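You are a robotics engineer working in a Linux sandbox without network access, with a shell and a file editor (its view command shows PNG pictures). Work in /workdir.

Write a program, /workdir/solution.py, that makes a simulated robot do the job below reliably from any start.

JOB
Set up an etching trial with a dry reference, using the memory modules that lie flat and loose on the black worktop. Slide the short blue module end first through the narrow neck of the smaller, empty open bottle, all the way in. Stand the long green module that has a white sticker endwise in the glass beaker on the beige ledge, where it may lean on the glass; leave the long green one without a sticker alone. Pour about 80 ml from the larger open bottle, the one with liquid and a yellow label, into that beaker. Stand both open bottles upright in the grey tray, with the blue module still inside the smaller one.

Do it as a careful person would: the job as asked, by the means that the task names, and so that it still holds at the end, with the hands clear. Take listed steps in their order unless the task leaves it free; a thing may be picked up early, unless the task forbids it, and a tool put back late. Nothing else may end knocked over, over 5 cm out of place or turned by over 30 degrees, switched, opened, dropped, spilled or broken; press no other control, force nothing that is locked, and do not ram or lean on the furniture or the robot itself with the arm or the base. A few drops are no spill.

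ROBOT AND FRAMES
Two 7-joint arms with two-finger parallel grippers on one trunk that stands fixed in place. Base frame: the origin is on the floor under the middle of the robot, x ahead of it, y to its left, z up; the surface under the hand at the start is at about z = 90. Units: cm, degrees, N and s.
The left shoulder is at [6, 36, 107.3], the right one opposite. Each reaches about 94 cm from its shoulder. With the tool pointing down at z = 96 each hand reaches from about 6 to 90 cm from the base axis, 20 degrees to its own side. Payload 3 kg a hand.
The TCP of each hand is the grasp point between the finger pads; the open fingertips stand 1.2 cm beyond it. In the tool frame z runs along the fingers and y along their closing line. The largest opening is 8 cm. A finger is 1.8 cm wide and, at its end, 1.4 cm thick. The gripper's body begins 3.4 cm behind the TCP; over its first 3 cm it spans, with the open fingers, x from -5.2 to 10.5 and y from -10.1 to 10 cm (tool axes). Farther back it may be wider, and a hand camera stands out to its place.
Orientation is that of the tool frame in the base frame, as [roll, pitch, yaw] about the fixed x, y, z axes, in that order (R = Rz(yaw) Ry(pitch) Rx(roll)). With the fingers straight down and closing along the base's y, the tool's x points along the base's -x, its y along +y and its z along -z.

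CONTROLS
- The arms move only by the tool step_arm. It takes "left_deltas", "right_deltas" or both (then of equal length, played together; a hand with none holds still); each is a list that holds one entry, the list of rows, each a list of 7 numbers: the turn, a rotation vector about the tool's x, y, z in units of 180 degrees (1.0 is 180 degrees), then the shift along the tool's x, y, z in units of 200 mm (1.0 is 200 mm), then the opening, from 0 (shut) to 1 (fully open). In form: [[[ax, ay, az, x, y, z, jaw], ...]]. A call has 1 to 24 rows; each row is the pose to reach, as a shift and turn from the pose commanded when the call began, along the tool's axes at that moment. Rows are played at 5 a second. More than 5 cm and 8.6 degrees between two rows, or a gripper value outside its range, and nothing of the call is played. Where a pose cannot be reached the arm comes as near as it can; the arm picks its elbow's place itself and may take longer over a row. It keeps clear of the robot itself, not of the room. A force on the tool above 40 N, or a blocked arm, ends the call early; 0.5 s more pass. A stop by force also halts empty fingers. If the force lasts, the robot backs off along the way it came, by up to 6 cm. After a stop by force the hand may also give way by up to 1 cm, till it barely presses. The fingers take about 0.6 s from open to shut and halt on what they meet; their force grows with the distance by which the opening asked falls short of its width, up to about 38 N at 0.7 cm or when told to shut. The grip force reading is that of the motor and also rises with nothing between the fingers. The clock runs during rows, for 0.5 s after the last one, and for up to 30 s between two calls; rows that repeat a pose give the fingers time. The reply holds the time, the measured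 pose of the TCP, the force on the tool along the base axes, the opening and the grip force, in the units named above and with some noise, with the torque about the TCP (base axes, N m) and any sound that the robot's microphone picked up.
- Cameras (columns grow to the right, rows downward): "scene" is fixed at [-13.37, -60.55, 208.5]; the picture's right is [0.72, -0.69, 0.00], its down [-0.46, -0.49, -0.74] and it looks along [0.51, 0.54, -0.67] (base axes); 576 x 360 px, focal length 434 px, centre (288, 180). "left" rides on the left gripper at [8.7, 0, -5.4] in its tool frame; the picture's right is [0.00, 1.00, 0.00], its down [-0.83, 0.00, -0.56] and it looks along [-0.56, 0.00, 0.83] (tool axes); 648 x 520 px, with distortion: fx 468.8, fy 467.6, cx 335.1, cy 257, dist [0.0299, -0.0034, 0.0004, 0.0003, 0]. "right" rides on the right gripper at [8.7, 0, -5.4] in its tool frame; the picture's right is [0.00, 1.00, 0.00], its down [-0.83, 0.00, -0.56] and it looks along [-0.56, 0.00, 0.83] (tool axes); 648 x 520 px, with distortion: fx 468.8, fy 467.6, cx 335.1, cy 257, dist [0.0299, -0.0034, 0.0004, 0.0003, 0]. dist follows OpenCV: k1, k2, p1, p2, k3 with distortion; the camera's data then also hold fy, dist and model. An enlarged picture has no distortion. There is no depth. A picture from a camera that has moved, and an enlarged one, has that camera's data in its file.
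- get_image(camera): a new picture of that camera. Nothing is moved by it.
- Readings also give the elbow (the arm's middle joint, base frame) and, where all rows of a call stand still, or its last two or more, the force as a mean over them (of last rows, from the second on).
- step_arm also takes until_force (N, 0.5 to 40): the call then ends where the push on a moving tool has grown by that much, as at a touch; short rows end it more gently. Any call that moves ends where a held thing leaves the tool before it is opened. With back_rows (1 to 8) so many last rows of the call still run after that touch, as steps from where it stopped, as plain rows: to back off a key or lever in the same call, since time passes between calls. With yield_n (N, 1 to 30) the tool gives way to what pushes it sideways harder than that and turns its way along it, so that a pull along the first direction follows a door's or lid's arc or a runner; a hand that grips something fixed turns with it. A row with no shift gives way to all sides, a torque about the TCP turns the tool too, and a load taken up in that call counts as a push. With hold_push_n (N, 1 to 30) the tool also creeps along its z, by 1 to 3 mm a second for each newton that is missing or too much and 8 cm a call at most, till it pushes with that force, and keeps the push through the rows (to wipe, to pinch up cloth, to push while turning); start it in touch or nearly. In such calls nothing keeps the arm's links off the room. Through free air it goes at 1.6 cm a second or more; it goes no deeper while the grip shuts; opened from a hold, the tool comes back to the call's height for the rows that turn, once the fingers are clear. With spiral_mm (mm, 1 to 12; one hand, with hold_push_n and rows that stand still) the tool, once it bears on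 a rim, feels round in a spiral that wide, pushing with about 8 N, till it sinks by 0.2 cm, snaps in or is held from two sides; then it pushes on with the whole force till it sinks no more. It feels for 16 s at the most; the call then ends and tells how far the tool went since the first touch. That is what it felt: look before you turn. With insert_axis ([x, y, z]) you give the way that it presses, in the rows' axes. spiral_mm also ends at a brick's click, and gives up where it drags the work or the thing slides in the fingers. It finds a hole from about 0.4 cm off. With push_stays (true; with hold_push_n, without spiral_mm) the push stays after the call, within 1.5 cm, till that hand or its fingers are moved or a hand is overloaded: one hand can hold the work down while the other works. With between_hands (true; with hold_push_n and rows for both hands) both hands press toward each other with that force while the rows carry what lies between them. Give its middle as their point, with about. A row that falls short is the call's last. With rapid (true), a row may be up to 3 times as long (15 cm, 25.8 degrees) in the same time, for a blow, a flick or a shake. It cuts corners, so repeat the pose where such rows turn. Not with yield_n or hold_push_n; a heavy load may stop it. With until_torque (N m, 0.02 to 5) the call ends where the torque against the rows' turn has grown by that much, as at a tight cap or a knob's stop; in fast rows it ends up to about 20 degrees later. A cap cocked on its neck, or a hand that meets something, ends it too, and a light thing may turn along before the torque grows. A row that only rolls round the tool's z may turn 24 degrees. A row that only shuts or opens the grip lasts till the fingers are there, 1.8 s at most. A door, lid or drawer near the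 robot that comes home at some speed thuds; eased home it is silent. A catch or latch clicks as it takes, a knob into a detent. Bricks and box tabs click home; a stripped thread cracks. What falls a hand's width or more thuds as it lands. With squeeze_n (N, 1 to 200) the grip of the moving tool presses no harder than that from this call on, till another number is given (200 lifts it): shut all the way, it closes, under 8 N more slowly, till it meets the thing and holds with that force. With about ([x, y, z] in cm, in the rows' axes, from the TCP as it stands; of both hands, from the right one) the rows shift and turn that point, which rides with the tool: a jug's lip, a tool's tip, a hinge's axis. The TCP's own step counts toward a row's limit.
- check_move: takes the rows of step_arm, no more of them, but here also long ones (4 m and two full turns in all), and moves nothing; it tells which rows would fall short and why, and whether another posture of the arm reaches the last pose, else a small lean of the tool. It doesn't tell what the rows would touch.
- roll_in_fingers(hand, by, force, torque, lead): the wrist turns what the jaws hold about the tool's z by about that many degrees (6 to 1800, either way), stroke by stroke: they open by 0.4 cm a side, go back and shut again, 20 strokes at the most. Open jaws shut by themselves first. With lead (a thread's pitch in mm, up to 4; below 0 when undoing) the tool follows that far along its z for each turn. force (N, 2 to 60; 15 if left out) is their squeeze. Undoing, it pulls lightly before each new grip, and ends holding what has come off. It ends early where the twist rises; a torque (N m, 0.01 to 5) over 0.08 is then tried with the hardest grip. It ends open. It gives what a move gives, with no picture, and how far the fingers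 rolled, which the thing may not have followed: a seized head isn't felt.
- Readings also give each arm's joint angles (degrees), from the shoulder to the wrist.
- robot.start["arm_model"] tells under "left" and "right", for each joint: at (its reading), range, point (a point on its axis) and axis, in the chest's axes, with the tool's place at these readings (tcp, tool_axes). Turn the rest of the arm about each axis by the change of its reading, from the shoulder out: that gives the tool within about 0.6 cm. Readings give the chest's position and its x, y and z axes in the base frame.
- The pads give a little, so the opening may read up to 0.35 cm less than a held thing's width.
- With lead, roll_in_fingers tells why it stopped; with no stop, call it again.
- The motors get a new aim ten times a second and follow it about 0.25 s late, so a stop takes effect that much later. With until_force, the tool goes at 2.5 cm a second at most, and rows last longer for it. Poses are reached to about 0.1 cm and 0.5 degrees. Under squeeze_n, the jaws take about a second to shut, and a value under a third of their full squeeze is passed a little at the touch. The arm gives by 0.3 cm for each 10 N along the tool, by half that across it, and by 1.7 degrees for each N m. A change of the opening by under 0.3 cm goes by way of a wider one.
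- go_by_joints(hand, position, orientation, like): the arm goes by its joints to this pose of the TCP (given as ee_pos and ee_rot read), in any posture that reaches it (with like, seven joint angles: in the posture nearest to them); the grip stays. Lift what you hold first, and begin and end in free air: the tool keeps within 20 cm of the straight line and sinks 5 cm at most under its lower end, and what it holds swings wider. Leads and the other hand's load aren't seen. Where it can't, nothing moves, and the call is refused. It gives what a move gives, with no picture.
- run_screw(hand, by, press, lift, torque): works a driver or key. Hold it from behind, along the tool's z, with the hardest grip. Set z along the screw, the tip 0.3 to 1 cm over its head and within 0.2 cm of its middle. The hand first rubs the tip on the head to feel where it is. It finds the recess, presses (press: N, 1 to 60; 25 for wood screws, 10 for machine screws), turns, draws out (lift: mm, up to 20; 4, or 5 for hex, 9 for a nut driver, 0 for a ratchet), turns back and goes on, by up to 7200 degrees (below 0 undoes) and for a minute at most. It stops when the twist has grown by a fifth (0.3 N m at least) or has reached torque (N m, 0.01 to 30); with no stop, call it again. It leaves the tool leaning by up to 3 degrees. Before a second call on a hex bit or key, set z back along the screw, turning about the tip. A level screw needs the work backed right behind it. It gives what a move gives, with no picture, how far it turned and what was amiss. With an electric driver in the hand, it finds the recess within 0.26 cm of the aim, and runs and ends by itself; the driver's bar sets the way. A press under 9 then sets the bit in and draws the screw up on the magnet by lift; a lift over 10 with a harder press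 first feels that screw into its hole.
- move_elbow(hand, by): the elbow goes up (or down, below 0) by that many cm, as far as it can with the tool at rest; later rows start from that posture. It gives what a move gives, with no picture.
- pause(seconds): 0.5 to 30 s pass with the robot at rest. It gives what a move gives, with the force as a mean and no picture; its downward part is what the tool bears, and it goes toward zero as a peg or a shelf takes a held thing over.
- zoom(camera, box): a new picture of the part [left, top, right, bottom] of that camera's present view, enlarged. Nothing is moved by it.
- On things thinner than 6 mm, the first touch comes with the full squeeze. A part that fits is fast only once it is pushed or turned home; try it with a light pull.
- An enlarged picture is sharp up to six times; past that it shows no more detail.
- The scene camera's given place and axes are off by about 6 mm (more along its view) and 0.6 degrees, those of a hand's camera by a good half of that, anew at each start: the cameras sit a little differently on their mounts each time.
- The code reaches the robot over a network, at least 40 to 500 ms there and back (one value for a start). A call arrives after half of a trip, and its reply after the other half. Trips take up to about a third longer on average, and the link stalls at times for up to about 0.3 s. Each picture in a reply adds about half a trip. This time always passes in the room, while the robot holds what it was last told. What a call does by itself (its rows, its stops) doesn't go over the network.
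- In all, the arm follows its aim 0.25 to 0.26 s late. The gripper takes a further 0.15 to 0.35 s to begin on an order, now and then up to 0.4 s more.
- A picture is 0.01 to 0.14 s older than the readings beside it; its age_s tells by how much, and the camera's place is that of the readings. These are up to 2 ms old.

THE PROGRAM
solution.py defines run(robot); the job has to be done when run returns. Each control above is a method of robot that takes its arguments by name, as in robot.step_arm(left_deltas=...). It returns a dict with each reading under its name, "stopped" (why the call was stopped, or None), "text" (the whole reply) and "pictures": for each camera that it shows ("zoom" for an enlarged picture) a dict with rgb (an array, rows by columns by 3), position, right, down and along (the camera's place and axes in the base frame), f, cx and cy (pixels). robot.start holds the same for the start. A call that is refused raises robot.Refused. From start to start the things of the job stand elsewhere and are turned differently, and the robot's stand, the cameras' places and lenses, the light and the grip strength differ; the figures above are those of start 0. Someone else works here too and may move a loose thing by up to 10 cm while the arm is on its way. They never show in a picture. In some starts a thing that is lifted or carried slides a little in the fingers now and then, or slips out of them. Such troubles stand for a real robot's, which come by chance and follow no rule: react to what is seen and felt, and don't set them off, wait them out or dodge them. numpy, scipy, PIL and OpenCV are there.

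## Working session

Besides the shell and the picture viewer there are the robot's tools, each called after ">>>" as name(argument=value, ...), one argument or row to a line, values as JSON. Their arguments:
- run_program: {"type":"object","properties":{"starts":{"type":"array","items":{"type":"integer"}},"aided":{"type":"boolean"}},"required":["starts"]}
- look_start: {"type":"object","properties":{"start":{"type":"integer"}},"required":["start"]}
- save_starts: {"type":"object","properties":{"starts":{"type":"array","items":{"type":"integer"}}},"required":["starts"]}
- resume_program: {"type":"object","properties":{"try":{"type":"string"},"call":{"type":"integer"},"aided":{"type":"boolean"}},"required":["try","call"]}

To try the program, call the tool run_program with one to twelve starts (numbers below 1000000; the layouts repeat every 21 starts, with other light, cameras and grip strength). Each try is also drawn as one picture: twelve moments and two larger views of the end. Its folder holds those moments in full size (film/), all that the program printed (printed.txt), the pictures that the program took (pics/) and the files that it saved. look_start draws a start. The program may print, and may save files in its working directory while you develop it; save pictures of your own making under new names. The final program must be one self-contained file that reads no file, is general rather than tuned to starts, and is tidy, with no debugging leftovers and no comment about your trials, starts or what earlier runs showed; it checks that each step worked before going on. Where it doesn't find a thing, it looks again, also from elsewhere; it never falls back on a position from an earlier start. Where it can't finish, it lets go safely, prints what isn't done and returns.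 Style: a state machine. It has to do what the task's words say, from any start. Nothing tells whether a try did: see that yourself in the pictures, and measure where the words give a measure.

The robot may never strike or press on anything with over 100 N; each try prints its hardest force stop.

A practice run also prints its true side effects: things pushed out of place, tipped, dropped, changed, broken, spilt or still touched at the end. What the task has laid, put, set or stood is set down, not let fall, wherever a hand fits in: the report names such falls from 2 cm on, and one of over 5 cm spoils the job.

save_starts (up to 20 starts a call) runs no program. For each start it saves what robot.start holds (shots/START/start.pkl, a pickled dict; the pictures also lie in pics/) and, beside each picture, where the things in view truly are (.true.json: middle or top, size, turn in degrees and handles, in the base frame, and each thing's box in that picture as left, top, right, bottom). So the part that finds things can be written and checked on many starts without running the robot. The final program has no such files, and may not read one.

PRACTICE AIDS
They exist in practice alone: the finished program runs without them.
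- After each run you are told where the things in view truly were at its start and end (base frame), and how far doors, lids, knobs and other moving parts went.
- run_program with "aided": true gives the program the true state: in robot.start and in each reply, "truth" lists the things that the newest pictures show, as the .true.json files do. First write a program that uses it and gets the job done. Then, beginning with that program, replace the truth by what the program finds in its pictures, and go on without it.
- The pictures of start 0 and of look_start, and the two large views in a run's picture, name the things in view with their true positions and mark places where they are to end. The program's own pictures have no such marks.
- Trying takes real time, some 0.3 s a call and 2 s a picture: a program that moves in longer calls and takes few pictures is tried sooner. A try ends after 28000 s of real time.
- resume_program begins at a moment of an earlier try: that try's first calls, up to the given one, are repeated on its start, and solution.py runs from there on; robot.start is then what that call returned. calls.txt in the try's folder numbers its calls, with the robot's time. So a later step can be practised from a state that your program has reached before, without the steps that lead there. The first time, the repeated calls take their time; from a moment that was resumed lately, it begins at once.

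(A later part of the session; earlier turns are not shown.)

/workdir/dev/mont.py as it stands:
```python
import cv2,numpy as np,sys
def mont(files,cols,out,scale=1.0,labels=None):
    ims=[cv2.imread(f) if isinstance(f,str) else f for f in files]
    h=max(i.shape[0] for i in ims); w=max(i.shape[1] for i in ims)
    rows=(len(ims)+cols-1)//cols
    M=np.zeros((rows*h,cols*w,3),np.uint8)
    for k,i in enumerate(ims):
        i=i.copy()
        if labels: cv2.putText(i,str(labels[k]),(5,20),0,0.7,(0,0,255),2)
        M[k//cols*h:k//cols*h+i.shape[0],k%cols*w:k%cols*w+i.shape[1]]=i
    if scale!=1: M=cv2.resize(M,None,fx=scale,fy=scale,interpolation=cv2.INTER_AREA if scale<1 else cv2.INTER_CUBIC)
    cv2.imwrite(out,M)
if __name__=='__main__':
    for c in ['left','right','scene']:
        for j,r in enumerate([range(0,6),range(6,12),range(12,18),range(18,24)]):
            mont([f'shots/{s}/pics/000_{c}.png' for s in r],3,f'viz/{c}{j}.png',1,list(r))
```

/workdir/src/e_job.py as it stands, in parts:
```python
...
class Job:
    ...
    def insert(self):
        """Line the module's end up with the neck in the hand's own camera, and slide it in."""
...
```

View /workdir/viz/lev.png

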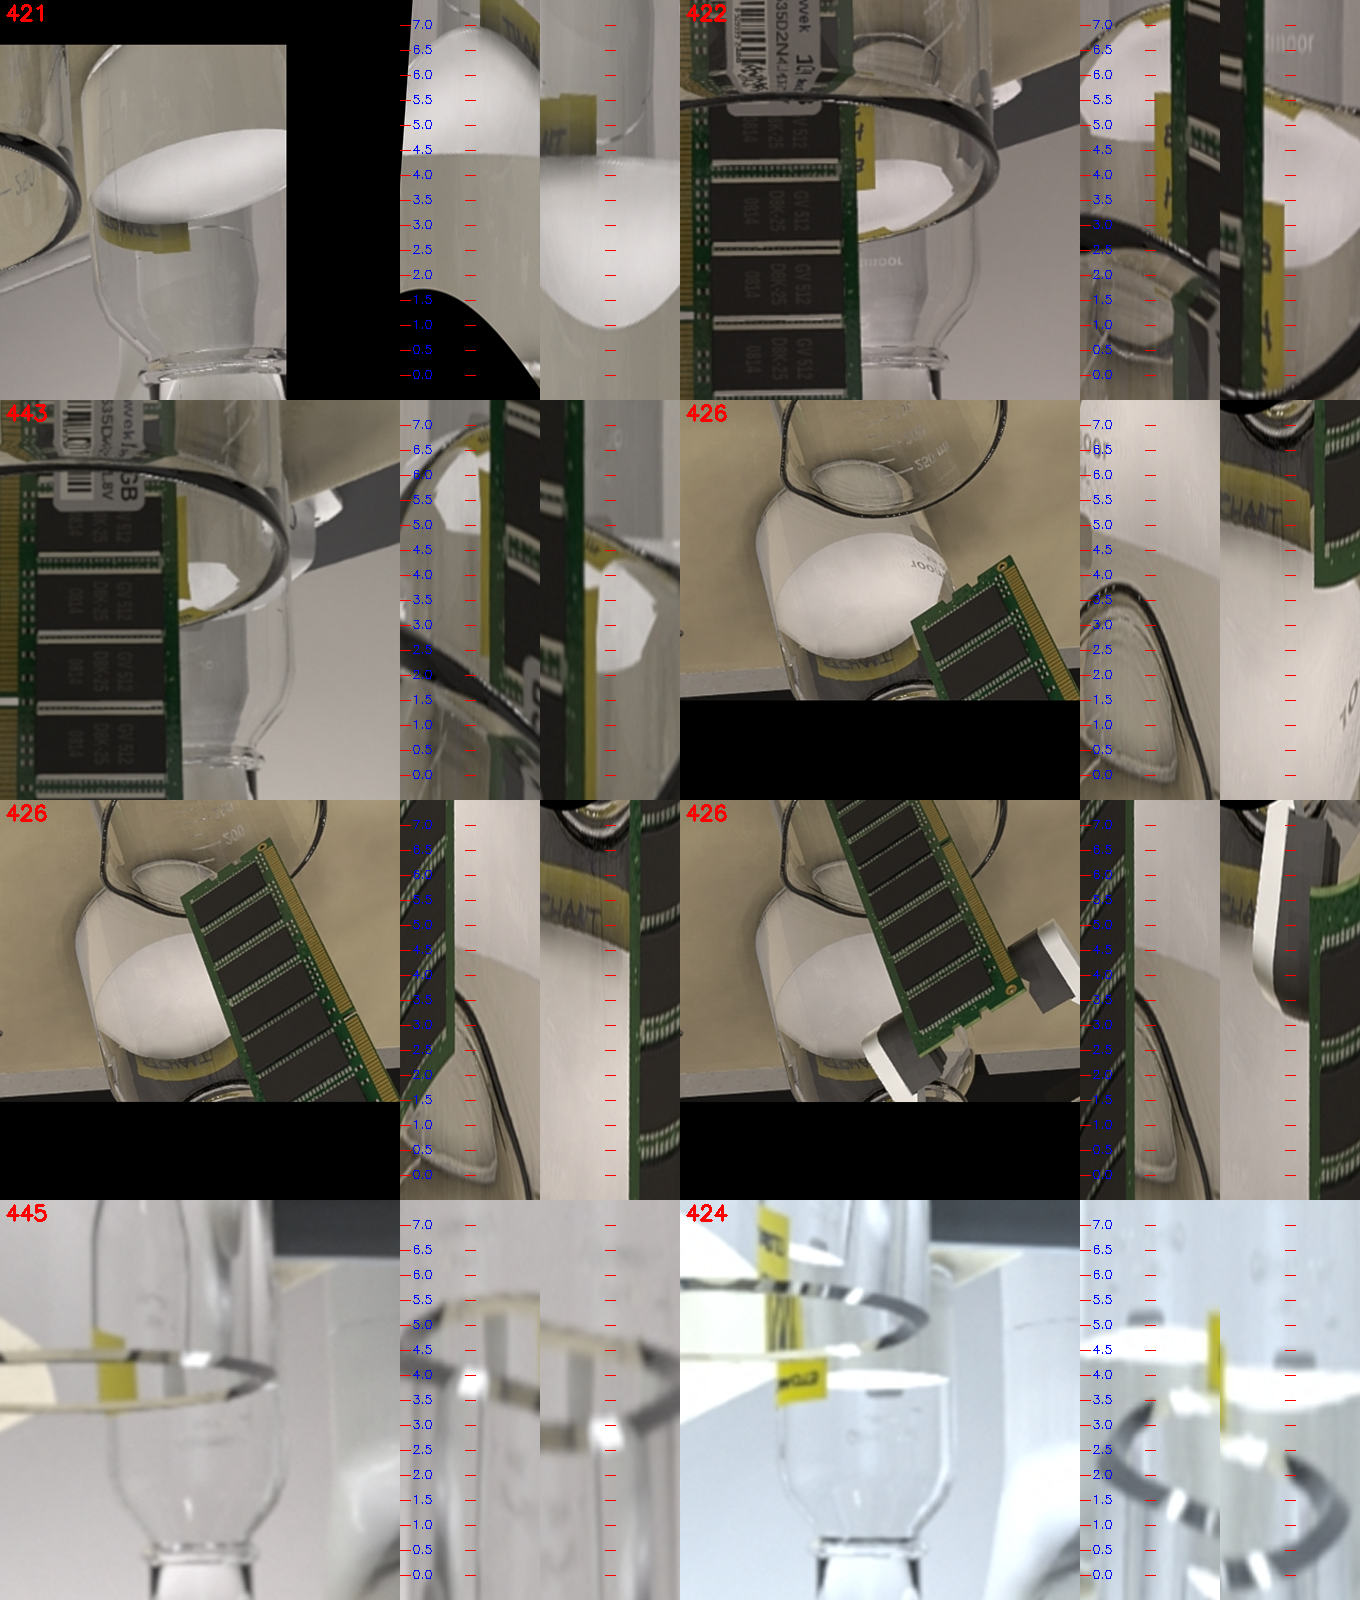

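```bash
cd /workdir; ls runs/034_start443/pics | grep png | sed -n '28,62p' | tr '\n' ' '; echo; ls runs/034_start459/pics | grep png | sed -n '8,24p' | tr '\n' ' '; echo; ls runs/034_start455/pics | grep png | tail -22 | tr '\n' ' '; echo; grep -n "pause" runs/034_start443/calls.txt | tail -1;  sed -n 172,215p runs/034_start443/calls.txt | awk '{printf "%s:%s ",$1,$4}'
```

```text
091_right.png 097_right.png 105_right.png 106_zoom.png 109_right.png 110_zoom.png 112_right.png 113_zoom.png 119_right.png 126_right.png 127_left.png 139_left.png 142_left.png 150_left.png 151_left.png 157_zoom.png 160_left.png 161_zoom.png 163_left.png 164_zoom.png 167_left.png 168_zoom.png 174_left.png 175_zoom.png 180_left.png 181_zoom.png 186_left.png 187_zoom.png 197_left.png 204_zoom.png 206_left.png 207_zoom.png 209_left.png 222_left.png 223_right.png 
009_left.png 010_right.png 012_zoom.png 013_zoom.png 014_zoom.png 015_zoom.png 017_zoom.png 030_left.png 033_left.png 039_left.png 047_left.png 049_left.png 052_left.png 058_right.png 066_left.png 068_left.png 071_left.png 
204_left.png 212_right.png 213_left.png 221_right.png 223_right.png 227_right.png 229_zoom.png 237_right.png 238_left.png 239_zoom.png 248_right.png 250_right.png 254_right.png 256_zoom.png 258_right.png 259_zoom.png 261_right.png 262_zoom.png 264_zoom.png 271_right.png 276_right.png 277_left.png 
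154:154 500.3 s pause
172:step_arm 173:step_arm 174:step_arm 175:step_arm 176:step_arm 177:step_arm 178:go_by_joints 179:go_by_joints 180:go_by_joints 181:go_by_joints 182:go_by_joints 183:get_image 184:get_image 185:zoom 186:go_by_joints 187:go_by_joints 188:go_by_joints 189:go_by_joints 190:go_by_joints 191:go_by_joints 192:go_by_joints 193:go_by_joints 194:go_by_joints 195:go_by_joints 196:step_arm 197:get_image 198:step_arm 199:get_image 200:step_arm 201:step_arm 202:step_arm 203:get_image 204:go_by_joints 205:go_by_joints 206:zoom 207:step_arm 208:get_image 209:zoom 210:step_arm 211:zoom 212:step_arm 213:step_arm 214:step_arm 215:step_arm 
```

```bash
cd /workdir; python - <<'E'
import sys
sys.path.insert(0,'dev')
from mont import mont
F=[('443',n) for n in '151_left 197_left 206_left 209_left'.split()]+[('459',n) for n in '047_left 049_left 052_left 068_left'.split()]+[('455',n) for n in '227_right 229_zoom 237_right 239_zoom'.split()]
mont([f'runs/034_start{s}/pics/{n}.png' for s,n in F],4,'viz/ev034.png',0.7,[f'{s} {n}' for s,n in F])
E
```

```text
(no output)
```

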